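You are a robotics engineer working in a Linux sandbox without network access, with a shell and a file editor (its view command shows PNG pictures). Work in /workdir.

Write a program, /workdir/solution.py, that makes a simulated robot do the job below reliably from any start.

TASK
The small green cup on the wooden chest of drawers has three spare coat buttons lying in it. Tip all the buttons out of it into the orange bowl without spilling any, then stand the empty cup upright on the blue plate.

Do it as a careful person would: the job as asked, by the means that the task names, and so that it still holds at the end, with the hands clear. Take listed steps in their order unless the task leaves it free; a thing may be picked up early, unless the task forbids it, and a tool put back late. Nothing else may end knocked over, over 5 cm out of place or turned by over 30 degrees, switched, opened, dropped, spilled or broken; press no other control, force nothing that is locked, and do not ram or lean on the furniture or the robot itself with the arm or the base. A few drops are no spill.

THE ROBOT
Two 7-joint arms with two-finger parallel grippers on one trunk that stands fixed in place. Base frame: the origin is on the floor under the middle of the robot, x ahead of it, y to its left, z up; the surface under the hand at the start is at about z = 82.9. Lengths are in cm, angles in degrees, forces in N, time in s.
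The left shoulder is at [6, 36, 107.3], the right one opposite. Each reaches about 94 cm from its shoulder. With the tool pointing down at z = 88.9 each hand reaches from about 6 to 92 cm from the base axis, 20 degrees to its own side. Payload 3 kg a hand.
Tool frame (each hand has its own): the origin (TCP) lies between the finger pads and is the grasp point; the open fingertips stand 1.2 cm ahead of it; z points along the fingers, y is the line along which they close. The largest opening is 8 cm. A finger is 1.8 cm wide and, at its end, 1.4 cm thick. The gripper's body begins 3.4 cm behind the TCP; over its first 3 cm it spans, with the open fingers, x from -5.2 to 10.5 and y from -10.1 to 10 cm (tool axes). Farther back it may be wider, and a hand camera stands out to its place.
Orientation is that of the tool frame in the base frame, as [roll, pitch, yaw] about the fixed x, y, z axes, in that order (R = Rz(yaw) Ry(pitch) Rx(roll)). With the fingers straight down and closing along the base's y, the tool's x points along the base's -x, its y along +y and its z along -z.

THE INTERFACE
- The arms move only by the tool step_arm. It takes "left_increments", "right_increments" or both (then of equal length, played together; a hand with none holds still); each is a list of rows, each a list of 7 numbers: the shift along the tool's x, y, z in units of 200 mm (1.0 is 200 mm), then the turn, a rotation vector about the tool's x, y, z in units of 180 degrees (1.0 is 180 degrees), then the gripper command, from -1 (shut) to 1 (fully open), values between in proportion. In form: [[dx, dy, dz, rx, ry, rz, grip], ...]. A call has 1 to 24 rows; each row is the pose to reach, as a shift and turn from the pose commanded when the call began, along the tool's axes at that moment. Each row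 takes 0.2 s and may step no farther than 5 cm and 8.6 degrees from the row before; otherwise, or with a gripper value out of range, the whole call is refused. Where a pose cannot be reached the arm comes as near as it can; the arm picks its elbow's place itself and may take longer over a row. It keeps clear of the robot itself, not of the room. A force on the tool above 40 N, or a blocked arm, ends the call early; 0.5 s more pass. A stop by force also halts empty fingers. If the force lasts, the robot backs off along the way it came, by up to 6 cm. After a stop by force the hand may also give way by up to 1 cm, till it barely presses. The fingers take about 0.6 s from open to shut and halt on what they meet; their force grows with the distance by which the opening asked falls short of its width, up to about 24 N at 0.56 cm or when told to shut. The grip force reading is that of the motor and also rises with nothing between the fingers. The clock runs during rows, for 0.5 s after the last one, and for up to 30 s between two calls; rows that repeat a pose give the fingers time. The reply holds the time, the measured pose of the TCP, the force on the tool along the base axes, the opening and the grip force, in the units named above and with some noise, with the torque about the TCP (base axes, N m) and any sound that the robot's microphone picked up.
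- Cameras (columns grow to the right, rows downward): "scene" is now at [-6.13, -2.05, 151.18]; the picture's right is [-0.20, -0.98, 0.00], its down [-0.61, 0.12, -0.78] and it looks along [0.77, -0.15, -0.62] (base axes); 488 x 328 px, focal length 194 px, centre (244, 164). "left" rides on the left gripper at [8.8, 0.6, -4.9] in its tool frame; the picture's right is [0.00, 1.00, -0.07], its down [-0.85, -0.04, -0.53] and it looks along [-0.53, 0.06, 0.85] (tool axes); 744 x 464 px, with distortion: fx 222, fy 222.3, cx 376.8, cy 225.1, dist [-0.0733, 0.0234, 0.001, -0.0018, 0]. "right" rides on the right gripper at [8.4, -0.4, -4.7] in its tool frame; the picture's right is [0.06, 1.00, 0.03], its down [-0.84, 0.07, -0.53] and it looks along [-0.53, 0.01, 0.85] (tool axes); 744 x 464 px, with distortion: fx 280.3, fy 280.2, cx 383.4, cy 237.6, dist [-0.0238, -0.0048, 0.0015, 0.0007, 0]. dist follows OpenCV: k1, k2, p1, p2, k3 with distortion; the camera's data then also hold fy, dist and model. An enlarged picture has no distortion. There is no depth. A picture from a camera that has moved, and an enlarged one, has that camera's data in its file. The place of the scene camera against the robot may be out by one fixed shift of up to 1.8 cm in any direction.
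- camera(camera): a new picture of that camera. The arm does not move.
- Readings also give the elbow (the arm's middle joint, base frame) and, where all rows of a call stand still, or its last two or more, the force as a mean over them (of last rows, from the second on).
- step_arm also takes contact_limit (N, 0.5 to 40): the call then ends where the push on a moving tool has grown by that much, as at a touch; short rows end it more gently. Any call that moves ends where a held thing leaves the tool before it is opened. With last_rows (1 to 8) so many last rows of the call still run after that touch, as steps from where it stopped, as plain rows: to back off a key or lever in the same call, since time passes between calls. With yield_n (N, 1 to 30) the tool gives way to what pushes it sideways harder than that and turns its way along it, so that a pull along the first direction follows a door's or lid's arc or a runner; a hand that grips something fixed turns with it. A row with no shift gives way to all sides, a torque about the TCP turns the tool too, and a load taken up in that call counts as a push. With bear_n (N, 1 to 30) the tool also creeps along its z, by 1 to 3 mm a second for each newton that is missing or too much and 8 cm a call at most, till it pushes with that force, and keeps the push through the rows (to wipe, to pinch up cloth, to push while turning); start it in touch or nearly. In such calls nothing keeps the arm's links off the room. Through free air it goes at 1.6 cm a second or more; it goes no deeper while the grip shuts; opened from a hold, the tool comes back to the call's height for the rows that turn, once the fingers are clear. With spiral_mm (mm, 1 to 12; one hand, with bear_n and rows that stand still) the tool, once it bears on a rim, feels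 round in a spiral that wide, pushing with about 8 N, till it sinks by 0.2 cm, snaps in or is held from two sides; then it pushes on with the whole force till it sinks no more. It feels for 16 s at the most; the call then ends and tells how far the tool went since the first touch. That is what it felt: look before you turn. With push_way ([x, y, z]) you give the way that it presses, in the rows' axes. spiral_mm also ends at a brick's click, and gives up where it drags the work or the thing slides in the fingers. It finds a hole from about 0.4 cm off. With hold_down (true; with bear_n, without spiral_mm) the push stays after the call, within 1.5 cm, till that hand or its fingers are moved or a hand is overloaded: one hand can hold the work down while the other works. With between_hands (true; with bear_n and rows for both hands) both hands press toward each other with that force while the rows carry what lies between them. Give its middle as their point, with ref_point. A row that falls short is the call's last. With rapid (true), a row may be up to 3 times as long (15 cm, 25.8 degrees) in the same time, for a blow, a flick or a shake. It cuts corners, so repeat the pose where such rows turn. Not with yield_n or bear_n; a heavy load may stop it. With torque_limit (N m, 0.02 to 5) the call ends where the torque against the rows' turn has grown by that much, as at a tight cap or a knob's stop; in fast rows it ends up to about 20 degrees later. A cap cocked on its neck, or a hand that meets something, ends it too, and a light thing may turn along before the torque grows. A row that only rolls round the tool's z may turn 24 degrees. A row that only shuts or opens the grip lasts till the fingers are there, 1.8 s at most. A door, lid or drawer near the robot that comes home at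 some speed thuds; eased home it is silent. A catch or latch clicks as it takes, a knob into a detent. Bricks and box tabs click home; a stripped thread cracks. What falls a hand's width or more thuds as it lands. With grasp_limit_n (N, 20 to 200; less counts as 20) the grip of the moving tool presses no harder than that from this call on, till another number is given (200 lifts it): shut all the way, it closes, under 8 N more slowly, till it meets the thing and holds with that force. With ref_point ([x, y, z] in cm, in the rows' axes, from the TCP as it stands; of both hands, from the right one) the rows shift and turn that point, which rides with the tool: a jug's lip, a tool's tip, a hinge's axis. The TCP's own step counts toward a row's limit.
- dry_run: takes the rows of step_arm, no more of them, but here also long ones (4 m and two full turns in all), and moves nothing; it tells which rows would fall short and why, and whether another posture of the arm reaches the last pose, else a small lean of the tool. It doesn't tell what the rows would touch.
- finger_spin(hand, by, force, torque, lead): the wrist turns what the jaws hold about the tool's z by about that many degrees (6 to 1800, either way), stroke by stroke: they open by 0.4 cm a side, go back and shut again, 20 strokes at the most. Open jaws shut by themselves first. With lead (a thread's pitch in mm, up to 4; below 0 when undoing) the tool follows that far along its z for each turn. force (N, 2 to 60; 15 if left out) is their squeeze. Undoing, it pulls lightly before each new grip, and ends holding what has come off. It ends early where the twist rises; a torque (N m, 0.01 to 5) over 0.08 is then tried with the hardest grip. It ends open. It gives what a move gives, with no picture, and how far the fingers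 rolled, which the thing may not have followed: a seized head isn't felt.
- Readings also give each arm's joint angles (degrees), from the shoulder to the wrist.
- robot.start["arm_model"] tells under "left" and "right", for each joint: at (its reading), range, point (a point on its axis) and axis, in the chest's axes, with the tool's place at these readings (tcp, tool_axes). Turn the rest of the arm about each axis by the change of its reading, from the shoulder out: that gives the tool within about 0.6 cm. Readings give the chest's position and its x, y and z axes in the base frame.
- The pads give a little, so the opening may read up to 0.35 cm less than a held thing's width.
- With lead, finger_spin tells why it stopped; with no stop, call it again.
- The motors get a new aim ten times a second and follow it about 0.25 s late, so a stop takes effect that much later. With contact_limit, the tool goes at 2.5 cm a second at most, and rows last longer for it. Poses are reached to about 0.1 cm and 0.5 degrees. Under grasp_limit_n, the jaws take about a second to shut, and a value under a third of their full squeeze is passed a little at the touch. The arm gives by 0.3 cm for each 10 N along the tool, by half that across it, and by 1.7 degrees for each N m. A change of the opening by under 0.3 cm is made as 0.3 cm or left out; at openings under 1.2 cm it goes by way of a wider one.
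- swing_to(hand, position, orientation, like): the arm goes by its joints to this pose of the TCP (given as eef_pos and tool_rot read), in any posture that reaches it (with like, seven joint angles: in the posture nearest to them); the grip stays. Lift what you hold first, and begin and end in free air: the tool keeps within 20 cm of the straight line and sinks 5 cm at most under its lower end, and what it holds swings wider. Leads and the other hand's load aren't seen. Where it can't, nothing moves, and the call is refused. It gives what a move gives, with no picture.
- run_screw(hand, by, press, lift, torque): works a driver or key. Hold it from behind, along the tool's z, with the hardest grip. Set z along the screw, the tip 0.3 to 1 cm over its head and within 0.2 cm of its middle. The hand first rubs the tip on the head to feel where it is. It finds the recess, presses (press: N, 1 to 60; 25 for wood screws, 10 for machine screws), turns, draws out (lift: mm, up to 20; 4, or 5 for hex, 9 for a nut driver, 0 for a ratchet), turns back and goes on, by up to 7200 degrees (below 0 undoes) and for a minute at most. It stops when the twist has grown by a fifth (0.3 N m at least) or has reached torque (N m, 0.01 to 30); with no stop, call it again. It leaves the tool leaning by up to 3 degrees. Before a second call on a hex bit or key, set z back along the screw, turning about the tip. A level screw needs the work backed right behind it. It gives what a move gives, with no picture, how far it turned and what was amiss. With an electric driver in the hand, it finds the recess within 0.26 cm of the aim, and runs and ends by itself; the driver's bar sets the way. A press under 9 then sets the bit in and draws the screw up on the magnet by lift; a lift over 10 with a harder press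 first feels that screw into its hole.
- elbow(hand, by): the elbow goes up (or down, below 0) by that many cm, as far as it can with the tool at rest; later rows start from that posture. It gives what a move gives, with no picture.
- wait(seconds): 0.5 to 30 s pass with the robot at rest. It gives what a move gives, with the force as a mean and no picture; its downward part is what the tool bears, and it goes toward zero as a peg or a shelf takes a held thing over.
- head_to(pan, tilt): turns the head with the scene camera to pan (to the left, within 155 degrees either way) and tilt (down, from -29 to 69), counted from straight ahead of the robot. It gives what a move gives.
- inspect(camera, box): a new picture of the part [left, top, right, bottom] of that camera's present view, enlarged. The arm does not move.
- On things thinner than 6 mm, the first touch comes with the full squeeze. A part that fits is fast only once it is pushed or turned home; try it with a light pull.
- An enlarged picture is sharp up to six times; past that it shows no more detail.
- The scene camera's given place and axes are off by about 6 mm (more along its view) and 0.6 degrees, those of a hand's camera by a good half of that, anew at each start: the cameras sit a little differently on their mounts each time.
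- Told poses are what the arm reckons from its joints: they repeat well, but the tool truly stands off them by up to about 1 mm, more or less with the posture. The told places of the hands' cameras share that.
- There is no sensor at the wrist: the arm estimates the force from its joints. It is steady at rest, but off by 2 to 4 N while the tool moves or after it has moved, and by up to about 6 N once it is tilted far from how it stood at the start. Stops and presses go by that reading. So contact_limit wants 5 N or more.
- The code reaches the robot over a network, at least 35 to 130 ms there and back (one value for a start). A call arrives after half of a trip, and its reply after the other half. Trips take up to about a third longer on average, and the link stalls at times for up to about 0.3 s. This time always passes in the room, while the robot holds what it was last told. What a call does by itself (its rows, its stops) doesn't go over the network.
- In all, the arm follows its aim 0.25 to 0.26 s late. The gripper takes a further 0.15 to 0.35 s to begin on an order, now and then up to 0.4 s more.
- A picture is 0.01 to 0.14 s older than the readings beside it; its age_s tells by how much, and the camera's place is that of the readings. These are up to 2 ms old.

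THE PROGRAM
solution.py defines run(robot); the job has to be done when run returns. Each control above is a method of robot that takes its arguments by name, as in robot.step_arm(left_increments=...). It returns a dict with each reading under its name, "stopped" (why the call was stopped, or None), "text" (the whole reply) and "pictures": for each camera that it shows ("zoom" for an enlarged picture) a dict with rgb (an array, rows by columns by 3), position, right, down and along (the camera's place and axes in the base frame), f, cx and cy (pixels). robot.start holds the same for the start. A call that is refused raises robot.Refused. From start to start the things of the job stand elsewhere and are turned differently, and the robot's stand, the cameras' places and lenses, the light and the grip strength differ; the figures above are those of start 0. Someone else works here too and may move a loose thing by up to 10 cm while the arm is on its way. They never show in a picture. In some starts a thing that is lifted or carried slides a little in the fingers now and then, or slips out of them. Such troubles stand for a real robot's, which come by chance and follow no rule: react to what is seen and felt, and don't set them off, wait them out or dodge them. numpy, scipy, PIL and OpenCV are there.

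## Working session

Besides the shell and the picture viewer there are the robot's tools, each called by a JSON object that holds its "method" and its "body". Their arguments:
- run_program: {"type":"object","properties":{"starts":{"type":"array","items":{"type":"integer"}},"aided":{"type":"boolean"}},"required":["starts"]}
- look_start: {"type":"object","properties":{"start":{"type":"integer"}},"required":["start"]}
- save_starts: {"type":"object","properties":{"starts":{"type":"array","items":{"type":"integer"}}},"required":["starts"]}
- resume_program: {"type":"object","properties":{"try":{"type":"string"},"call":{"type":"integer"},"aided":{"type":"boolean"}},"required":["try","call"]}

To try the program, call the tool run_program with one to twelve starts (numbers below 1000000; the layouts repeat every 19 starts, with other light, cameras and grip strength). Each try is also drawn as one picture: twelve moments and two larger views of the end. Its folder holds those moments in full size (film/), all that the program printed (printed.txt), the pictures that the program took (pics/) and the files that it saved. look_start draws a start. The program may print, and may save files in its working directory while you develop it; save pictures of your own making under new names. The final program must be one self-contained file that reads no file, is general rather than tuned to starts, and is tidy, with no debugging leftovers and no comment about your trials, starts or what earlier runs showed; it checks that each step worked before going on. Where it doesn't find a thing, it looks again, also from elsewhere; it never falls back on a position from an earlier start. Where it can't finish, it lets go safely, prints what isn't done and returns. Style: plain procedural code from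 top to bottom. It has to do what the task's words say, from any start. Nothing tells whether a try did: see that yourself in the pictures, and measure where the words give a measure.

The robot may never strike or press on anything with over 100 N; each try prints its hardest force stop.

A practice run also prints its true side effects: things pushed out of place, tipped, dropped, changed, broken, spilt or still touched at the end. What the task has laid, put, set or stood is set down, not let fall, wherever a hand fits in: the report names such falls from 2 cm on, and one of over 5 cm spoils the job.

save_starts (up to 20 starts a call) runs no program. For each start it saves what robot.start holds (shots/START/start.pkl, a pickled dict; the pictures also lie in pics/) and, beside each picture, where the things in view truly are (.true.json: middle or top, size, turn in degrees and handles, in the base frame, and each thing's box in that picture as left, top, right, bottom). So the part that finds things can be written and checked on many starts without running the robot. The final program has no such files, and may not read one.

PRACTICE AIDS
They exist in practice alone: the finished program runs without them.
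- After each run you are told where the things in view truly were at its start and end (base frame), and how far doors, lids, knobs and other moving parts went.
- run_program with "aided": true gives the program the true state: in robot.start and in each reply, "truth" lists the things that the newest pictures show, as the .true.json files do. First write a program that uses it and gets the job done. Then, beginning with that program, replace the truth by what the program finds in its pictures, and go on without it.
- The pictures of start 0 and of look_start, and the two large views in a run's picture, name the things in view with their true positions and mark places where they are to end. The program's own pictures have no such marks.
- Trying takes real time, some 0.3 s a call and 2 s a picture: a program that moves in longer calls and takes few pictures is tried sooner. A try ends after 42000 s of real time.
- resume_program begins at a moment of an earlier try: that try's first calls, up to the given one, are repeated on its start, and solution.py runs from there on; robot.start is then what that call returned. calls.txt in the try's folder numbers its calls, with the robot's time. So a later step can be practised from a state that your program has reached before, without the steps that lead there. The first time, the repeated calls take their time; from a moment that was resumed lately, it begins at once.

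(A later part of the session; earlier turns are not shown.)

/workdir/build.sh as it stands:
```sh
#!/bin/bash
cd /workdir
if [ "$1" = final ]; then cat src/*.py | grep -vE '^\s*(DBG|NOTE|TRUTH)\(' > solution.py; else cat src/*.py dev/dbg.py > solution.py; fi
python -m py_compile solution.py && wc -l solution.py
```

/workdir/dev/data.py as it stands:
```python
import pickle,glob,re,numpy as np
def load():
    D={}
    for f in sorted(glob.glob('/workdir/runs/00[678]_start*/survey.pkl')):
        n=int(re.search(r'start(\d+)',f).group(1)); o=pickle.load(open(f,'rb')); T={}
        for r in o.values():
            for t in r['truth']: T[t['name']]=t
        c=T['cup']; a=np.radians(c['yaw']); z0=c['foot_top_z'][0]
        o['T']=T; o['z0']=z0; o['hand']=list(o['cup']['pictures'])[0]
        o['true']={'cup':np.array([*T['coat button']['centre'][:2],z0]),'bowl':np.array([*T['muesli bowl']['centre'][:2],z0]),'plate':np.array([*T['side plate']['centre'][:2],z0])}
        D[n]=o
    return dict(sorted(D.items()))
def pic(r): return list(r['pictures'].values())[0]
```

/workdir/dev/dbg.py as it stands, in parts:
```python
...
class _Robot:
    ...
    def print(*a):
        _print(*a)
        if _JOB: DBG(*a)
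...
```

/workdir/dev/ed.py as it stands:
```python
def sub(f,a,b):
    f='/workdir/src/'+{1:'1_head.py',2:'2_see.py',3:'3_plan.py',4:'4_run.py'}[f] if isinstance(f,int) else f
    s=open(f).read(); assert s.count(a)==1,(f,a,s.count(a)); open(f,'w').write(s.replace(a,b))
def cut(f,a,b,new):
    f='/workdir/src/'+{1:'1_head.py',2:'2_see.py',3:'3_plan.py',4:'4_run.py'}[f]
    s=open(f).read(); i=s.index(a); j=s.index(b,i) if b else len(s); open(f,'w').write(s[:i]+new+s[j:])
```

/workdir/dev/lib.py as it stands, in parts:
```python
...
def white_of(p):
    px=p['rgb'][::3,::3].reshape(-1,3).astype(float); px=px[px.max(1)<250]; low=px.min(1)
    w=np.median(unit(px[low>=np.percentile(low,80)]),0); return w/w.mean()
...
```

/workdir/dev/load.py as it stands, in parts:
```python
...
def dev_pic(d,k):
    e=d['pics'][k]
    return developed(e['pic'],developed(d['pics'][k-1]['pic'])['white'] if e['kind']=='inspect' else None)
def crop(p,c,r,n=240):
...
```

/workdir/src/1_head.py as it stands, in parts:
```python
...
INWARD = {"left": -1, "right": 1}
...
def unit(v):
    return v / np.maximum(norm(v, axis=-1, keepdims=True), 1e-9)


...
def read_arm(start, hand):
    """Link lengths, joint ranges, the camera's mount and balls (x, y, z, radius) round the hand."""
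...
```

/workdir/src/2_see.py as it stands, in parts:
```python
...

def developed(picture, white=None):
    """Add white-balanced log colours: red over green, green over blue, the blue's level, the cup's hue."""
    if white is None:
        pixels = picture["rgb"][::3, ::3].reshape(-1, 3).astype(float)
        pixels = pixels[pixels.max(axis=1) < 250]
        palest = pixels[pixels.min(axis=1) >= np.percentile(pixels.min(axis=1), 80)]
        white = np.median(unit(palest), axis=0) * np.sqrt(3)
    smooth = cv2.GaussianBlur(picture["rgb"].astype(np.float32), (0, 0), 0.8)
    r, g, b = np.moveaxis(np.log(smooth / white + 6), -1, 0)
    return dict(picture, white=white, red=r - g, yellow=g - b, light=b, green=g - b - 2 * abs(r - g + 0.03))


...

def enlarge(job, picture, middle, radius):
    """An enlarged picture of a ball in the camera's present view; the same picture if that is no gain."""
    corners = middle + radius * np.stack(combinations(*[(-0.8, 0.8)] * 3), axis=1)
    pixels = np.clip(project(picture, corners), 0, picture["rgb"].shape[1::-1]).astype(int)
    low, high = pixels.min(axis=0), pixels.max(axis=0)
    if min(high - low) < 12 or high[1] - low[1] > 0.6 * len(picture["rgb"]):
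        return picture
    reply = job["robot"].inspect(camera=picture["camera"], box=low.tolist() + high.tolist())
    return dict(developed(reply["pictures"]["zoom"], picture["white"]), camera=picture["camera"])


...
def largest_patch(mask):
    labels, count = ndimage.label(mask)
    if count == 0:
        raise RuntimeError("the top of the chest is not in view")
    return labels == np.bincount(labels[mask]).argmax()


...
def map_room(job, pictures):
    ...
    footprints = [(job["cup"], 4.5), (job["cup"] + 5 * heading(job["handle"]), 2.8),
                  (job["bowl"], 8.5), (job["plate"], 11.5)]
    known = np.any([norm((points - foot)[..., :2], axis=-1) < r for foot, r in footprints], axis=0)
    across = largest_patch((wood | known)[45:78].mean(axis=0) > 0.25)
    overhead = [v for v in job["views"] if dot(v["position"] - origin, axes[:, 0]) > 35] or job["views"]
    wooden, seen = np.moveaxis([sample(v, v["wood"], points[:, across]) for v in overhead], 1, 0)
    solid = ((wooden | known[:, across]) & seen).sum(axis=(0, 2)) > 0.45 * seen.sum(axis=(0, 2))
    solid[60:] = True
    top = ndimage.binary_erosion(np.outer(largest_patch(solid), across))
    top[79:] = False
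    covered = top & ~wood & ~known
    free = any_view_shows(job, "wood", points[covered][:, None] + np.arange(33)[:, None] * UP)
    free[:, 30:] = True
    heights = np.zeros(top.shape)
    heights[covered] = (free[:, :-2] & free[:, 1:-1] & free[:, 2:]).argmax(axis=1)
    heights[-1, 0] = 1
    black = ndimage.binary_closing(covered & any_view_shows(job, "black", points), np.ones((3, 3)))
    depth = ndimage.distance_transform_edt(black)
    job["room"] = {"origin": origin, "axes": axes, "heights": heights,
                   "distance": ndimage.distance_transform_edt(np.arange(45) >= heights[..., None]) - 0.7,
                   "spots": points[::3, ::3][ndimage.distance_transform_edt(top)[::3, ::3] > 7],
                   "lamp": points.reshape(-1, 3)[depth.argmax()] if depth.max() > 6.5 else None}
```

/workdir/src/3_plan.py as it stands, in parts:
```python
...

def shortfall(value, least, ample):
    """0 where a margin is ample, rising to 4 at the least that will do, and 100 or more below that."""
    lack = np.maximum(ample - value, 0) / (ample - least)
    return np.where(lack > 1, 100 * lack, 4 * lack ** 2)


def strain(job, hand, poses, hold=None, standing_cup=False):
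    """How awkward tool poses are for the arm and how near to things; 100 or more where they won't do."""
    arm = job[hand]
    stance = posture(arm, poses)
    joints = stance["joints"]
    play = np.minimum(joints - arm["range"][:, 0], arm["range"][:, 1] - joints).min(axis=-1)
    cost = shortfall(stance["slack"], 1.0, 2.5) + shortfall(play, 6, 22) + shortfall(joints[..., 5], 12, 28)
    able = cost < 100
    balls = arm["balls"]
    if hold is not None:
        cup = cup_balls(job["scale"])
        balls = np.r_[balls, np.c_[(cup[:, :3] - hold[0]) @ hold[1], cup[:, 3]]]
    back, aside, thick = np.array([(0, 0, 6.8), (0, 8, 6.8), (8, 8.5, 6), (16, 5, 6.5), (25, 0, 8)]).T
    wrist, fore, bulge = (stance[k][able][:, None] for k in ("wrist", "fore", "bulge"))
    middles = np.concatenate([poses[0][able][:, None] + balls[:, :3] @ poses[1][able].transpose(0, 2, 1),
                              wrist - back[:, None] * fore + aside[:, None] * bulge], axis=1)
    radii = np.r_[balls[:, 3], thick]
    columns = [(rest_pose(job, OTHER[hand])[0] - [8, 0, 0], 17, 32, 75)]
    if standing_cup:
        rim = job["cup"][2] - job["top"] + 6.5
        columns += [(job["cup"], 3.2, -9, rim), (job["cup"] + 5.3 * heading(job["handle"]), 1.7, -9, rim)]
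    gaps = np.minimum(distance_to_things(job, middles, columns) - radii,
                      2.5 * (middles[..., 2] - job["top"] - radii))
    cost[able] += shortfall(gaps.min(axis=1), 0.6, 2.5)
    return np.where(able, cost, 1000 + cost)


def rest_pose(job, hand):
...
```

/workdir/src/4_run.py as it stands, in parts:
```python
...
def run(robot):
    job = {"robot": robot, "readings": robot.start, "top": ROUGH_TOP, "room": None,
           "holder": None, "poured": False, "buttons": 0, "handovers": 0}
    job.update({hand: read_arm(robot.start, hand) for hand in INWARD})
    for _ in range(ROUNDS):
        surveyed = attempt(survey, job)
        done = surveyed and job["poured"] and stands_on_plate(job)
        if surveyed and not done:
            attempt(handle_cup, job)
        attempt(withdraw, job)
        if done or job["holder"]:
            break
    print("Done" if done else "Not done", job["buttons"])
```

```bash
cd /workdir/dev && cat > e1.py <<'E'
from ed import *
cut(2,'def developed(','def enlarge(','''def white_of(picture):
    """The camera's colour cast, from the palest part of a picture that shows the wall."""
    pixels = picture["rgb"][::3, ::3].reshape(-1, 3).astype(float)
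    pixels = pixels[pixels.max(axis=1) < 250]
    palest = pixels[pixels.min(axis=1) >= np.percentile(pixels.min(axis=1), 80)]
    return np.median(unit(palest), axis=0) * np.sqrt(3)


def developed(job, camera, picture):
    """Add white-balanced log colours: red over green, green over blue, the blue's level, the cup's hue."""
    smooth = cv2.GaussianBlur(picture["rgb"].astype(np.float32), (0, 0), 0.8)
    r, g, b = np.moveaxis(np.log(smooth / job["white"][camera] + 6), -1, 0)
    return dict(picture, camera=camera, red=r - g, yellow=g - b, light=b, green=g - b - 2 * abs(r - g + 0.03))


def take(job, camera):
    return developed(job, camera, job["robot"].camera(camera=camera)["pictures"][camera])


''')
sub(2,'''    return dict(developed(reply["pictures"]["zoom"], picture["white"]), camera=picture["camera"])''','''    return developed(job, picture["camera"], reply["pictures"]["zoom"])''')
sub(4,'''    job.update({hand: read_arm(robot.start, hand) for hand in INWARD})
''','''    job.update({hand: read_arm(robot.start, hand) for hand in INWARD})
    job["white"] = {camera: white_of(picture) for camera, picture in robot.start["pictures"].items()}
''')
sub(2,'''    top = ndimage.binary_erosion(np.outer(largest_patch(solid), across))
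    top[79:] = False
''','''    top = np.outer(largest_patch(solid), across)
    inland = ndimage.distance_transform_edt(top) - ndimage.distance_transform_edt(~top)
    top = ndimage.binary_erosion(top)
    top[79:] = False
''')
sub(2,'''"heights": heights,''','''"inland": inland,''')
sub(3,'''    cost[able] += shortfall(gaps.min(axis=1), 0.6, 2.5)
''','''    cost[able] += shortfall(gaps.min(axis=1), 0.6, 2.5)
    if hold is not None:
        cost += 0.04 * np.maximum(13 - distance_to_edge(job, poses[0]), 0) ** 2
''')
sub(3,'''def shortfall(''','''def distance_to_edge(job, points):
    """How far points lie within the top's front and side edges."""
    local = np.moveaxis((points - job["room"]["origin"]) @ job["room"]["axes"], -1, 0)
    return ndimage.map_coordinates(job["room"]["inland"], local[:2], order=1, mode="nearest")


def shortfall(''')
sub('/workdir/dev/load.py','''    return developed(e['pic'],developed(d['pics'][k-1]['pic'])['white'] if e['kind']=='inspect' else None)''','''    return developed({'white':{e['camera']:white_of(d['start']['pictures'][e['camera']])}},e['camera'],e['pic'])''')
E
python e1.py; cat plan_test.py pt.sh
```

```text
from load import *
import load
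def mk(o):
    job={h:read_arm(o['start'],h) for h in INWARD}; job.update(o['true']); job.update(top=o['z0'],handle=np.array(o['T']['cup']['yaw']),scale=1.0,views=[],poured=False,handovers=0)
    map_room(job,[developed(p) for p in [o['start']['pictures'][h] for h in INWARD]+[pic(o['muesli bowl']),pic(o['cup'])]]); return job
def mkrun(r,n=0):
    d=run_pics(r); P=d['pics']; ends=[k for k,e in enumerate(P) if e['kind']=='inspect' and 'survey' in e['stack']]
    k=ends[n]; a=max(i for i in range(k) if 'find_things' in P[i]['stack'])-2
    job={h:read_arm(d['start'],h) for h in INWARD}; job.update(P[min(k+1,len(P)-1)]['job']); job['views']=[]; job['handovers']=1
    map_room(job,[developed(e['pic']) for e in P[a:k] if e['camera']!='scene' and e['kind']=='camera']); return job
def sim(job,v=True):
    out=[]; say=DBG if v else lambda *a:0
    for leg in range(4):
        t=time.time(); hand,hold,direct=plan_pick(job); g=compose((job['cup'],turned(job['handle'])),hold); pose=raised(g,LIFT)
        J=lambda p:posture(job[hand],p)['joints'][[1,3,4,5,6]].round().astype(int)
        S1=lambda p,h=None:strain(job,hand,(p[0][None],p[1][None]),h)[0]
        Z=lambda route:route[1][0][:,2].max()-job['top']
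        out.append(f"{hand[0].upper()}{np.degrees(np.arctan2(-hold[1][2,0],-hold[1][2,2])):.0f}({S1(g):.1f},{time.time()-t:.0f}s)")
        if direct and not job['poured']:
            c,paths=pour_options(job,hand,hold,TILTS[0]); cost,i,route=choose(job,hand,pose,part(paths,np.s_[:,0]),c,hold); P=part(paths,i)
            cup=compose(part(P,-1),inverse(hold)); up=cup[1][:,2]; lip=cup[0]+6.5*up+3.1*unit(up[2]*up-UP)-job['bowl']
            out.append(f"pour[{cost:.1f}/{c[i]:.1f} lead {-lip@unit(up*FLAT):.1f} off {norm(lip[:2]):.1f} z {lip[2]:.1f} tilt {tilt_of(part(P,-1),hold):.0f} h{Z(route):.0f}]")
            job['poured']=True; pose=part(P,8)
        cost=np.inf
        if job['poured'] and direct: cost,st,route=choose_stand(job,hand,hold,pose,*plate_stands(job))
        if cost<100: out.append(f"plate[{cost:.1f} off {norm((st[0]-job['plate'])[:2]):.1f} h{Z(route):.0f}]"); return ' '.join(out)
        cost,st,route=choose_stand(job,hand,hold,pose,*handover_stands(job))
        if st is None: return ' '.join(out)+' NOSTAGE'
        out.append(f"stage[{cost:.1f} {st[0][0]:.0f},{st[0][1]:.0f} h{Z(route):.0f}]")
        job['handovers']+=1; job['cup']=st[0]+np.random.randn(3)*.3*FLAT; job['handle']=yaw_of(st[1][:,0])+np.random.randn()*4
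    return ' '.join(out)+' LOOP'
if __name__=='__main__':
    D=__import__('data').load(); load.DBG=lambda *a:0; np.random.seed(0)
    for n in sys.argv[1:]:
        job=mk(D[int(n)]) if n.isdigit() else mkrun(n.split(':')[0],int((n+':0').split(':')[1]))
        try: print(n,sim(job))
        except RuntimeError as e: print(n,'FAIL',e)
(python plan_test.py 0 1 2 3 4 5 6 7 8 9 > /tmp/a.txt &  python plan_test.py 10 11 12 13 14 15 16 17 18 010_start3:1 > /tmp/b.txt; wait); cat /tmp/a.txt /tmp/b.txt
```

```bash
cd /workdir/dev && cat >> load.py <<'E'
def dev0(p): return developed({'white':{0:white_of(p)}},0,p)
E
sed -i 's/\[developed(p) for/[dev0(p) for/; s/\[developed(e\[.pic.\]) for e in P/[dev0(e["pic"]) for e in P/' plan_test.py && bash pt.sh; cd .. && ./build.sh
```

```text
0 R45(0.0,2s) pour[4.0/3.7 lead 2.0 off 2.0 z 11.4 tilt 142 h14] plate[5.5 off 1.0 h14]
1 R45(0.0,6s) pour[6.7/5.1 lead 2.0 off 2.0 z 11.2 tilt 142 h16] plate[2.6 off 0.0 h15]
2 R45(0.0,1s) pour[4.3/4.1 lead 2.0 off 2.0 z 11.7 tilt 142 h14] plate[3.0 off 1.0 h14]
3 L45(0.0,1s) pour[4.6/4.0 lead 2.0 off 2.0 z 11.4 tilt 142 h16] stage[5.8 72,16 h16] R-50(0.0,5s) plate[2.5 off 0.0 h14]
4 L-20(0.2,4s) stage[13.7 69,-13 h14] R45(0.0,3s) pour[5.9/4.6 lead 2.0 off 2.0 z 11.7 tilt 142 h14] plate[4.0 off 1.0 h14]
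5 R45(0.4,2s) pour[5.9/4.7 lead 2.0 off 2.0 z 11.6 tilt 142 h14] plate[4.4 off 1.0 h14]
6 R45(0.0,6s) pour[6.5/4.7 lead 2.0 off 2.0 z 11.8 tilt 142 h14] plate[3.6 off 1.0 h14]
7 L0(0.0,4s) stage[11.9 68,26 h8] R45(0.1,2s) pour[5.3/4.2 lead 2.0 off 2.0 z 11.5 tilt 142 h14] plate[3.5 off 1.0 h14]
8 L20(0.0,2s) stage[11.3 70,-12 h8] R45(0.0,3s) pour[5.3/4.6 lead 2.0 off 2.0 z 11.2 tilt 142 h16] plate[3.1 off 1.0 h16]
9 L20(0.2,1s) stage[13.0 86,11 h8] L45(0.0,3s) pour[8.5/6.0 lead 2.0 off 2.0 z 11.5 tilt 142 h16] plate[4.9 off 1.0 h16]
10 R45(0.0,2s) pour[6.7/4.8 lead 2.0 off 2.0 z 11.5 tilt 142 h14] plate[3.9 off 1.0 h14]
11 R45(0.0,2s) pour[11.2/10.6 lead 0.1 off 0.7 z 10.9 tilt 142 h14] plate[4.7 off 1.0 h14]
12 R45(0.0,2s) pour[6.2/5.7 lead 1.3 off 1.4 z 11.1 tilt 142 h16] plate[4.2 off 1.0 h15]
13 L45(0.1,1s) pour[3.9/3.7 lead 2.0 off 2.0 z 11.7 tilt 142 h14] stage[6.6 67,-16 h14] R-50(0.0,2s) plate[1.0 off 0.0 h11]
14 R45(0.0,3s) pour[4.0/3.7 lead 2.0 off 2.0 z 11.5 tilt 142 h14] plate[4.1 off 1.0 h14]
15 L0(0.1,1s) stage[10.5 71,19 h8] R45(0.0,1s) pour[3.7/3.6 lead 2.0 off 2.0 z 11.6 tilt 142 h14] plate[4.3 off 1.0 h14]
16 L-20(0.1,4s) stage[12.9 72,-2 h14] R45(0.0,3s) pour[4.7/4.2 lead 2.0 off 2.0 z 11.2 tilt 142 h16] plate[3.9 off 1.0 h15]
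17 L-35(0.0,1s) stage[11.0 83,26 h9] L45(0.2,1s) pour[4.4/4.2 lead 2.0 off 2.0 z 11.2 tilt 142 h16] plate[3.0 off 1.0 h15]
18 L0(0.0,2s) stage[10.8 74,15 h8] R45(0.0,2s) pour[3.9/3.7 lead 2.0 off 2.0 z 11.3 tilt 142 h14] plate[5.3 off 1.0 h15]
010_start3:1 R45(0.0,3s) pour[4.2/4.0 lead 2.0 off 2.0 z 11.2 tilt 142 h16] plate[3.8 off 1.0 h16]
1171 solution.py
```

{"method": "run_program", "body": {"starts": [4,6,7,8,9,10,12,13,14,15,16,17], "aided": true}}

```text
start 4: the program ran to its end; ended at 171 s after 121 calls; force stops 0; side effects: none; picture: runs/015_start4/film.png
truly, at the start (base frame, cm): cup middle [82.3, 12.2, 85.8], turned 69.0 degrees; muesli bowl middle [67.5, 3.4, 85.6], turned 89.0 degrees; side plate middle [78.6, -28.2, 83.6], turned -56.0 degrees; earphone case middle [70.7, 34.2, 86.2], turned 41.0 degrees; hand cream bottle middle [78.8, 30.3, 87.4], turned 148.0 degrees; cordless phone middle [100.6, 16.7, 97.5], turned -96.0 degrees
truly, at the end (base frame, cm): cup middle [79.7, -27.6, 86.3], turned 44.0 degrees; muesli bowl middle [67.5, 3.4, 85.6], turned 89.0 degrees; coat button middle [69.9, 2.7, 83.3], turned 116.0 degrees; coat button middle [66.6, 5.6, 83.3], turned 9.0 degrees; coat button middle [68.6, 4.2, 83.7], turned 0.0 degrees; side plate middle [78.6, -28.2, 83.6], turned -56.0 degrees; earphone case middle [70.7, 34.2, 86.2], turned 41.0 degrees
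truly, parts that move: top left pine drawer slides from 0 (shut) to 314 (open) mm: 0 at the start, 0 to 0 on the way, 0 at the end; top right pine drawer slides from 0 (shut) to 314 (open) mm: 0 at the start, 0 to 0 on the way, 0 at the end
Done 3

start 6: the program ran to its end; ended at 124 s after 92 calls; force stops 0; side effects: none; picture: runs/015_start6/film.png
truly, at the start (base frame, cm): cup middle [81.6, 7.0, 86.4], turned 22.0 degrees; muesli bowl middle [62.4, -23.1, 86.2], turned 170.0 degrees; side plate middle [86.7, -30.0, 84.2], turned -51.0 degrees; earphone case middle [67.4, 25.7, 85.2], turned -163.0 degrees
truly, at the end (base frame, cm): cup middle [88.6, -30.1, 86.9], turned 9.0 degrees; muesli bowl middle [62.4, -23.1, 86.2], turned 170.0 degrees; coat button middle [63.4, -21.4, 83.9], turned 29.0 degrees; coat button middle [62.9, -25.4, 83.9], turned 36.0 degrees; coat button middle [61.5, -21.2, 84.2], turned 1.0 degrees; side plate middle [86.7, -30.0, 84.2], turned -51.0 degrees
truly, parts that move: top left pine drawer slides from 0 (shut) to 314 (open) mm: 0 at the start, 0 to 0 on the way, 0 at the end; top right pine drawer slides from 0 (shut) to 314 (open) mm: 0 at the start, 0 to 0 on the way, 0 at the end
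Done 3

start 7: the program ran to its end; ended at 268 s after 178 calls; force stops 0; side effects: none; picture: runs/015_start7/film.png
truly, at the start (base frame, cm): cup middle [76.8, 28.2, 86.0], turned -101.0 degrees; muesli bowl middle [67.4, 3.2, 85.8], turned -168.0 degrees; coat button middle [77.1, 30.0, 84.6], turned -121.0 degrees; side plate middle [81.1, -17.7, 83.8], turned -99.0 degrees; hand cream bottle middle [74.1, 39.9, 87.6], turned -169.0 degrees
truly, at the end (base frame, cm): cup middle [83.1, -16.4, 86.5], turned 29.0 degrees; muesli bowl middle [67.4, 3.2, 85.8], turned -168.0 degrees; coat button middle [68.6, 4.8, 83.6], turned 148.0 degrees; coat button middle [69.6, 2.6, 83.6], turned 173.0 degrees; coat button middle [65.5, 2.3, 83.6], turned 51.0 degrees; side plate middle [81.1, -17.7, 83.8], turned -99.0 degrees; earphone case middle [65.8, 43.5, 83.7], turned -159.0 degrees
truly, parts that move: top left pine drawer slides from 0 (shut) to 314 (open) mm: 0 at the start, 0 to 0 on the way, 0 at the end; top right pine drawer slides from 0 (shut) to 314 (open) mm: 0 at the start, 0 to 0 on the way, 0 at the end
Trouble: the cup has slid in the fingers
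Done 3

start 8: the program ran to its end; ended at 176 s after 126 calls; force stops 0; side effects: none; picture: runs/015_start8/film.png
truly, at the start (base frame, cm): cup middle [79.0, 19.9, 84.8], turned -173.0 degrees; muesli bowl middle [64.2, 8.2, 84.6], turned -159.0 degrees; side plate middle [85.3, -19.3, 82.7], turned -92.0 degrees; hand cream bottle middle [69.9, 27.3, 86.6], turned -160.0 degrees; earphone case middle [63.3, 41.6, 82.5], turned 1.0 degrees; cordless phone middle [93.7, 27.1, 95.0], turned -88.0 degrees; travel adapter middle [87.9, 38.3, 82.7], turned -159.0 degrees
truly, at the end (base frame, cm): cup middle [84.2, -17.6, 85.3], turned 103.0 degrees; muesli bowl middle [64.2, 8.2, 84.6], turned -159.0 degrees; coat button middle [62.0, 9.2, 82.4], turned 92.0 degrees; coat button middle [66.3, 9.1, 82.4], turned -40.0 degrees; coat button middle [64.1, 10.4, 82.4], turned -126.0 degrees; side plate middle [85.3, -19.3, 82.7], turned -92.0 degrees; earphone case middle [63.3, 41.6, 82.5], turned 1.0 degrees; hand cream bottle middle [69.9, 27.3, 86.6], turned -160.0 degrees
truly, parts that move: top left pine drawer slides from 0 (shut) to 314 (open) mm: 0 at the start, 0 to 0 on the way, 0 at the end; top right pine drawer slides from 0 (shut) to 314 (open) mm: 0 at the start, 0 to 0 on the way, 0 at the end
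Done 3

start 9: the program ran to its end; ended at 148 s after 106 calls; force stops 0; side effects: none; picture: runs/015_start9/film.png
truly, at the start (base frame, cm): cup middle [90.5, 22.1, 86.4], turned -38.0 degrees; muesli bowl middle [63.1, 16.2, 86.2], turned 40.0 degrees; side plate middle [69.3, -11.3, 84.3], turned 89.0 degrees; hall table lamp middle [93.9, -43.3, 115.7], turned -173.0 degrees; earphone case middle [59.7, 37.4, 85.3], turned -160.0 degrees
truly, at the end (base frame, cm): cup middle [69.6, -14.8, 86.9], turned -85.0 degrees; muesli bowl middle [63.1, 16.2, 86.2], turned 40.0 degrees; coat button middle [64.8, 15.2, 84.0], turned -39.0 degrees; coat button middle [63.6, 17.3, 84.0], turned -91.0 degrees; coat button middle [61.9, 14.4, 84.0], turned 122.0 degrees; side plate middle [69.3, -11.3, 84.3], turned 89.0 degrees; earphone case middle [59.7, 37.4, 85.3], turned -160.0 degrees; hand cream bottle middle [70.8, 41.6, 88.6], turned -152.0 degrees
truly, parts that move: top left pine drawer slides from 0 (shut) to 314 (open) mm: 0 at the start, 0 to 0 on the way, 0 at the end; top right pine drawer slides from 0 (shut) to 314 (open) mm: 0 at the start, 0 to 0 on the way, 0 at the end
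Done 3

start 10: the program ran to its end; ended at 113 s after 87 calls; force stops 0; side effects: none; picture: runs/015_start10/film.png
truly, at the start (base frame, cm): cup middle [73.0, 17.3, 86.4], turned -128.0 degrees; muesli bowl middle [61.5, 0.3, 86.2], turned -128.0 degrees; side plate middle [78.0, -23.9, 84.3], turned 96.0 degrees; hand cream bottle middle [67.0, 25.2, 88.2], turned -174.0 degrees; earphone case middle [65.7, 35.9, 86.6], turned 127.0 degrees
truly, at the end (base frame, cm): cup middle [78.0, -25.9, 86.9], turned -103.0 degrees; muesli bowl middle [61.5, 0.3, 86.2], turned -128.0 degrees; coat button middle [62.7, -0.1, 84.0], turned -74.0 degrees; coat button middle [60.8, 2.4, 84.0], turned -68.0 degrees; coat button middle [60.2, -0.4, 84.0], turned -162.0 degrees; side plate middle [78.0, -23.9, 84.3], turned 96.0 degrees; earphone case middle [65.7, 35.9, 86.6], turned 127.0 degrees; hand cream bottle middle [67.0, 25.2, 88.2], turned -174.0 degrees
truly, parts that move: top left pine drawer slides from 0 (shut) to 314 (open) mm: 0 at the start, 0 to 0 on the way, 0 at the end; top right pine drawer slides from 0 (shut) to 314 (open) mm: 57 at the start, 57 to 57 on the way, 57 at the end
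Done 3

start 12: the program ran to its end; ended at 126 s after 90 calls; force stops 0; side effects: none; picture: runs/015_start12/film.png
truly, at the start (base frame, cm): cup middle [75.9, 4.2, 85.3], turned 106.0 degrees; muesli bowl middle [91.6, -17.2, 85.1], turned 174.0 degrees; coat button middle [76.5, 2.4, 83.9], turned 86.0 degrees; side plate middle [61.8, -24.7, 83.1], turned 81.0 degrees; hand cream bottle middle [75.6, 18.8, 87.2], turned 120.0 degrees; hall table lamp middle [74.4, -64.4, 114.6], turned -164.0 degrees; earphone case middle [68.1, 29.1, 83.0], turned 110.0 degrees
truly, at the end (base frame, cm): cup middle [60.7, -25.9, 85.8], turned -152.0 degrees; muesli bowl middle [91.6, -17.2, 85.1], turned 174.0 degrees; side plate middle [61.8, -24.7, 83.1], turned 81.0 degrees; hall table lamp middle [74.4, -64.4, 114.6], turned -164.0 degrees
truly, parts that move: top left pine drawer slides from 0 (shut) to 314 (open) mm: 0 at the start, 0 to 0 on the way, 0 at the end; top right pine drawer slides from 0 (shut) to 314 (open) mm: 0 at the start, 0 to 0 on the way, 0 at the end
Done 3

start 13: the program ran to its end; ended at 192 s after 143 calls; force stops 0; side effects: none; picture: runs/015_start13/film.png
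truly, at the start (base frame, cm): cup middle [81.0, 31.7, 85.5], turned -34.0 degrees; muesli bowl middle [70.7, 3.3, 85.3], turned 138.0 degrees; coat button middle [79.4, 32.8, 84.1], turned -54.0 degrees; side plate middle [84.2, -18.2, 83.4], turned -154.0 degrees; hand cream bottle middle [62.6, 31.9, 87.0], turned 132.0 degrees; cordless phone middle [93.4, 27.8, 96.9], turned -88.0 degrees; earphone case middle [60.9, 39.5, 83.2], turned 160.0 degrees
truly, at the end (base frame, cm): cup middle [85.8, -17.0, 86.0], turned 30.0 degrees; muesli bowl middle [70.7, 3.3, 85.3], turned 138.0 degrees; coat button middle [71.3, 5.6, 83.1], turned -71.0 degrees; coat button middle [69.5, 3.4, 83.1], turned 7.0 degrees; coat button middle [71.6, 2.1, 83.1], turned 25.0 degrees; side plate middle [84.2, -18.2, 83.4], turned -154.0 degrees; hand cream bottle middle [62.6, 31.9, 87.0], turned 132.0 degrees; earphone case middle [60.9, 39.5, 83.2], turned 160.0 degrees
truly, parts that move: top left pine drawer slides from 0 (shut) to 314 (open) mm: 0 at the start, 0 to 0 on the way, 0 at the end; top right pine drawer slides from 0 (shut) to 314 (open) mm: 0 at the start, 0 to 0 on the way, 0 at the end
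Done 3

start 14: the program ran to its end; ended at 107 s after 79 calls; force stops 0; side effects: none; picture: runs/015_start14/film.png
truly, at the start (base frame, cm): cup middle [68.4, 16.4, 85.0], turned 80.0 degrees; muesli bowl middle [87.6, -5.5, 84.8], turned -130.0 degrees; coat button middle [68.0, 14.6, 83.6], turned 60.0 degrees; side plate middle [70.1, -22.6, 82.8], turned -162.0 degrees
truly, at the end (base frame, cm): cup middle [70.0, -21.7, 85.5], turned 107.0 degrees; muesli bowl middle [87.6, -5.5, 84.8], turned -130.0 degrees; coat button middle [87.1, -3.8, 82.6], turned -153.0 degrees; coat button middle [89.4, -7.2, 82.6], turned 75.0 degrees; coat button middle [86.9, -7.2, 82.6], turned -80.0 degrees; side plate middle [70.1, -22.6, 82.8], turned -162.0 degrees
truly, parts that move: top left pine drawer slides from 0 (shut) to 314 (open) mm: 39.1 at the start, 39.1 to 39.1 on the way, 39.1 at the end; top right pine drawer slides from 0 (shut) to 314 (open) mm: 0 at the start, 0 to 0 on the way, 0 at the end
Done 3

start 15: the program ran to its end; ended at 198 s after 139 calls; force stops 0; side effects: none; picture: runs/015_start15/film.png
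truly, at the start (base frame, cm): cup middle [81.2, 19.5, 85.5], turned 20.0 degrees; muesli bowl middle [77.8, 6.0, 85.3], turned -180.0 degrees; coat button middle [79.5, 18.8, 84.1], turned 0.0 degrees; side plate middle [89.6, -20.0, 83.4], turned 42.0 degrees; hand cream bottle middle [75.4, 35.1, 87.7], turned 151.0 degrees
truly, at the end (base frame, cm): cup middle [89.6, -17.7, 86.0], turned 89.0 degrees; muesli bowl middle [77.8, 6.0, 85.3], turned -180.0 degrees; coat button middle [75.7, 6.8, 83.1], turned 86.0 degrees; coat button middle [77.8, 8.0, 83.1], turned -86.0 degrees; coat button middle [80.1, 6.0, 83.1], turned 76.0 degrees; side plate middle [89.6, -20.0, 83.4], turned 42.0 degrees
truly, parts that move: top left pine drawer slides from 0 (shut) to 314 (open) mm: 0 at the start, 0 to 0 on the way, 0 at the end; top right pine drawer slides from 0 (shut) to 314 (open) mm: 0 at the start, 0 to 0 on the way, 0 at the end
Done 3

start 16: the program ran to its end; ended at 200 s after 143 calls; force stops 0; side effects: none; picture: runs/015_start16/film.png
truly, at the start (base frame, cm): cup middle [85.9, 36.0, 85.2], turned 117.0 degrees; muesli bowl middle [78.1, 11.1, 85.0], turned -131.0 degrees; side plate middle [87.0, -24.6, 83.1], turned -21.0 degrees; hand cream bottle middle [74.5, 27.4, 86.9], turned 140.0 degrees; earphone case middle [71.3, 42.4, 85.4], turned 110.0 degrees
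truly, at the end (base frame, cm): cup middle [87.6, -23.7, 85.7], turned 48.0 degrees; muesli bowl middle [78.1, 11.1, 85.0], turned -131.0 degrees; coat button middle [75.7, 11.1, 82.8], turned -34.0 degrees; coat button middle [79.9, 13.2, 83.1], turned 179.0 degrees; coat button middle [77.7, 12.5, 82.8], turned -125.0 degrees; side plate middle [87.0, -24.6, 83.1], turned -21.0 degrees; earphone case middle [71.3, 42.4, 85.4], turned 110.0 degrees
truly, parts that move: top left pine drawer slides from 0 (shut) to 314 (open) mm: 45 at the start, 45 to 45 on the way, 45 at the end; top right pine drawer slides from 0 (shut) to 314 (open) mm: 38.2 at the start, 38.2 to 38.2 on the way, 38.2 at the end
Done 3

start 17: the program ran to its end; ended at 158 s after 114 calls; force stops 0; side effects: none; picture: runs/015_start17/film.png
truly, at the start (base frame, cm): cup middle [72.6, 30.3, 85.1], turned 168.0 degrees; muesli bowl middle [72.5, 7.3, 84.9], turned 62.0 degrees; coat button middle [74.4, 29.9, 83.7], turned 148.0 degrees; side plate middle [72.9, -15.9, 82.9], turned -147.0 degrees; hand cream bottle middle [75.4, 37.9, 87.1], turned 141.0 degrees
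truly, at the end (base frame, cm): cup middle [71.5, -14.5, 85.6], turned 137.0 degrees; muesli bowl middle [72.5, 7.3, 84.9], turned 62.0 degrees; coat button middle [70.8, 8.3, 82.7], turned -116.0 degrees; coat button middle [70.9, 5.7, 82.7], turned 133.0 degrees; coat button middle [73.9, 9.0, 82.7], turned 96.0 degrees; side plate middle [72.9, -15.9, 82.9], turned -147.0 degrees; earphone case middle [63.0, 44.7, 82.8], turned -148.0 degrees
truly, parts that move: top left pine drawer slides from 0 (shut) to 314 (open) mm: 0 at the start, 0 to 0 on the way, 0 at the end; top right pine drawer slides from 0 (shut) to 314 (open) mm: 0 at the start, 0 to 0 on the way, 0 at the end
Done 3
```

```bash
cd /workdir && cat > dev/summ.py <<'E'
import sys,glob,re
for pre in sys.argv[1:]:
  for f in sorted(glob.glob(f'/workdir/runs/{pre}*/log.txt')):
    L=open(f).read().splitlines(); out=[]
    for i,l in enumerate(L):
        s=l.strip()
        if s.startswith('plan'): w=s.split(); out.append(f'\n    {w[1][0].upper()} y{w[3]} l{w[5]} c{w[-1]}')
        elif s.startswith('err hover'): out.append('hov'+re.sub(r'\s+',' ',s[s.index('['):s.index(']')+1]))
        elif s.startswith('slide'): out.append('s'+s[:-1].split()[-1])
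        elif s.startswith('tilt') and s.endswith(' 1'): out.append('thud'+s.split()[1][:3])
        elif s.startswith('touch'): out.append('touch'+s.split()[-1]+('' if 'True' in s else 'NO'))
        elif s.startswith('recheck'):
            w=s.split()
            if float(w[3])>0.03 or float(w[5])>2.5: out.append(s)
        elif s.startswith(('Trouble','MISSING','FOUND','buttons','Done','Not')): out.append('<'+s+'>')
        elif 'stopped' in s and not L[i+1].strip().startswith('touch'): out.append('<<'+s[s.index('stopped'):][:80]+'>>')
        elif 'heard' in s and not L[i+1].strip().startswith('tilt'): out.append('<<'+s[s.index('heard'):][:80]+'>>')
    dq=max(float(m) for m in re.findall(r'dq ([\d.]+)','\n'.join(L)))
    print(f.split('/')[-2],'dq',dq,*out)
E
python dev/summ.py 014 015; cat dev/t12.py
```

```text
014_start0 dq 8.0 
    R y-187.5 l45.0 c9.77 hov[ 0.04 -0.14 -0.13] s-0.04 s-0.01 thud104 <buttons 3> s0.21 touch0.52 <Done 3>
014_start1 dq 6.0 
    R y30.0 l45.0 c6.25 hov[0.01 0.14 0.57] s0.03 s0.05 <buttons 3> s-0.14 touch0.73 <Done 3>
014_start11 dq 5.0 
    R y30.0 l45.0 c13.5 hov[0.08 0.29 0.09] s0.08 s0.08 thud106 <buttons 3> s0.09 touch0.6 <Done 3>
014_start2 dq 6.0 
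    R y-30.0 l45.0 c6.3 hov[0.08 0.23 0.05] s-0.01 s0.18 <buttons 3> recheck plate left 0.0 0.29 4.73 s0.16 touch0.53 <Done 3>
014_start3 dq 7.0 
    L y-172.5 l45.0 c10.27 hov[-0.03 0.18 0.27] s0.12 s0.09 recheck bowl scene 0.07 0.79 1.68 <buttons 3> s-0.11 touch0.21 
    R y-232.5 l-50.0 c2.17 hov[-0.28 0.15 0.62] s-0.16 <<stopped (right hand): the held thing left the tool; the commanded pose is now th>> <Trouble: the cup is not between the fingers> 
    R y-135.0 l-35.0 c2.17 <Trouble: the cup is no longer where it was> 
    R y-127.5 l-35.0 c2.34 hov[-0.01 0.02 -0. ] s0.03 s0.89 touch0.44 <Done 3>
014_start5 dq 8.0 
    R y-232.5 l45.0 c9.15 hov[ 0.09 -0.03 0.15] s0.05 s0.05 <buttons 3> s0.05 touch0.5 <Done 3>
015_start10 dq 8.0 
    R y-150.0 l45.0 c10.64 hov[-0.21 -0.23 0.63] s0.12 s0.15 thud100 <buttons 3> s0.15 touch0.48 <Done 3>
015_start12 dq 8.0 
    R y-15.0 l45.0 c9.57 hov[0.03 0.16 0.08] s0.12 s0.09 thud113 <buttons 3> s0.18 touch0.55 <Done 3>
015_start13 dq 5.0 
    L y-30.0 l45.0 c9.87 hov[ 0.02 -0.04 0.06] s0.06 s0.05 <buttons 3> s0.02 touch0.08 
    R y30.0 l35.0 c1.48 hov[ 0.27 0.23 -0.02] s0.03 s0.07 touch0.51 <Done 3>
015_start14 dq 4.0 
    R y30.0 l45.0 c6.53 hov[ 0. 0.34 -0.08] s0.01 s0.02 thud105 <buttons 3> s0.09 touch0.55 <Done 3>
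015_start15 dq 7.0 
    L y-127.5 l0.0 c10.49 hov[0.05 0.23 0.71] s-0.16 s-0.13 touch-0.09 
    R y-30.0 l45.0 c6.53 hov[0.01 0.17 0.46] s0.04 s0.07 recheck bowl scene 0.0 0.46 3.24 <buttons 3> s0. touch0.58 <Done 3>
015_start16 dq 8.0 
    L y-232.5 l-35.0 c13.28 hov[ 0.06 0.07 -0.38] s-0.06 s-0.02 touch0.03 
    R y15.0 l45.0 c6.41 hov[ 0.12 0.4 -0.01] s0.12 s0.13 <buttons 3> s-0.13 touch0.61 <Done 3>
015_start17 dq 4.0 
    L y-225.0 l-35.0 c10.81 hov[-0.17 0.09 0.35] s-0.26 s-0.2 touch-0.17 
    L y-225.0 l45.0 c7.01 hov[ 0.14 -0.14 0.22] s0.06 s0.12 <buttons 3> s0.12 touch0.51 <Done 3>
015_start4 dq 5.0 
    L y-187.5 l-20.0 c15.88 hov[ 0.13 0.08 -0.2 ] s-0.06 s-0.3 touch-0.3 
    R y30.0 l45.0 c8.27 hov[ 0.18 0.02 -0.02] s0.07 s0.09 <buttons 3> recheck plate left 0.07 0.38 3.14 s0.13 touch0.47 <Done 3>
015_start6 dq 8.0 
    R y45.0 l45.0 c8.68 hov[0.09 0.11 0.02] s0.04 s0. <buttons 3> s0.13 touch0.52 <Done 3>
015_start7 dq 8.0 
    L y-180.0 l0.0 c12.79 hov[-0.01 -0.14 -0.02] s0.01 s0.09 touch0.04 
    R y-45.0 l45.0 c7.97 hov[ 0.01 -0.05 -0.04] s-1.8 <Trouble: the cup has slid in the fingers> s-1.8 touch0.01 
    R y-52.5 l45.0 c8.13 hov[-0.04 -0.02 -0.13] s0.15 s0.09 <buttons 3> s0.16 touch0.53 <Done 3>
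015_start8 dq 6.0 
    L y-180.0 l20.0 c11.4 hov[ 0.1 0.01 -0.63] s-0. s-0.05 touch0.0 
    R y-135.0 l45.0 c7.22 hov[ 0.15 0.05 -0.11] s0.03 s0.04 <buttons 3> s0.02 touch0.49 <Done 3>
015_start9 dq 9.0 
    L y60.0 l20.0 c13.65 hov[-0.23 0.12 1.18] s-0.32 s-0.28 touch-0.15 
    L y-22.5 l45.0 c10.11 hov[ 0.05 -0.17 0.28] s0.06 s0.09 thud130 <buttons 3> s-0.57 touch0.59 <Done 3>
from load import *
ims=[];L=[]
for r,d in all_runs(*sys.argv[1:]):
    for k,e in enumerate(d['pics']):
        if e['kind']=='inspect' and 'pour' in e['stack']:
            p=dev_pic(d,k); ims.append(crop(p,e['job']['bowl']+3*UP,9)); L.append(f"{r[4:]} {count_buttons(p,e['job']['bowl'])}")
mont(ims,6,240,240,labels=L)
```

```bash
cd /workdir/dev && python t12.py 014 015
```

```text
(no output)
```

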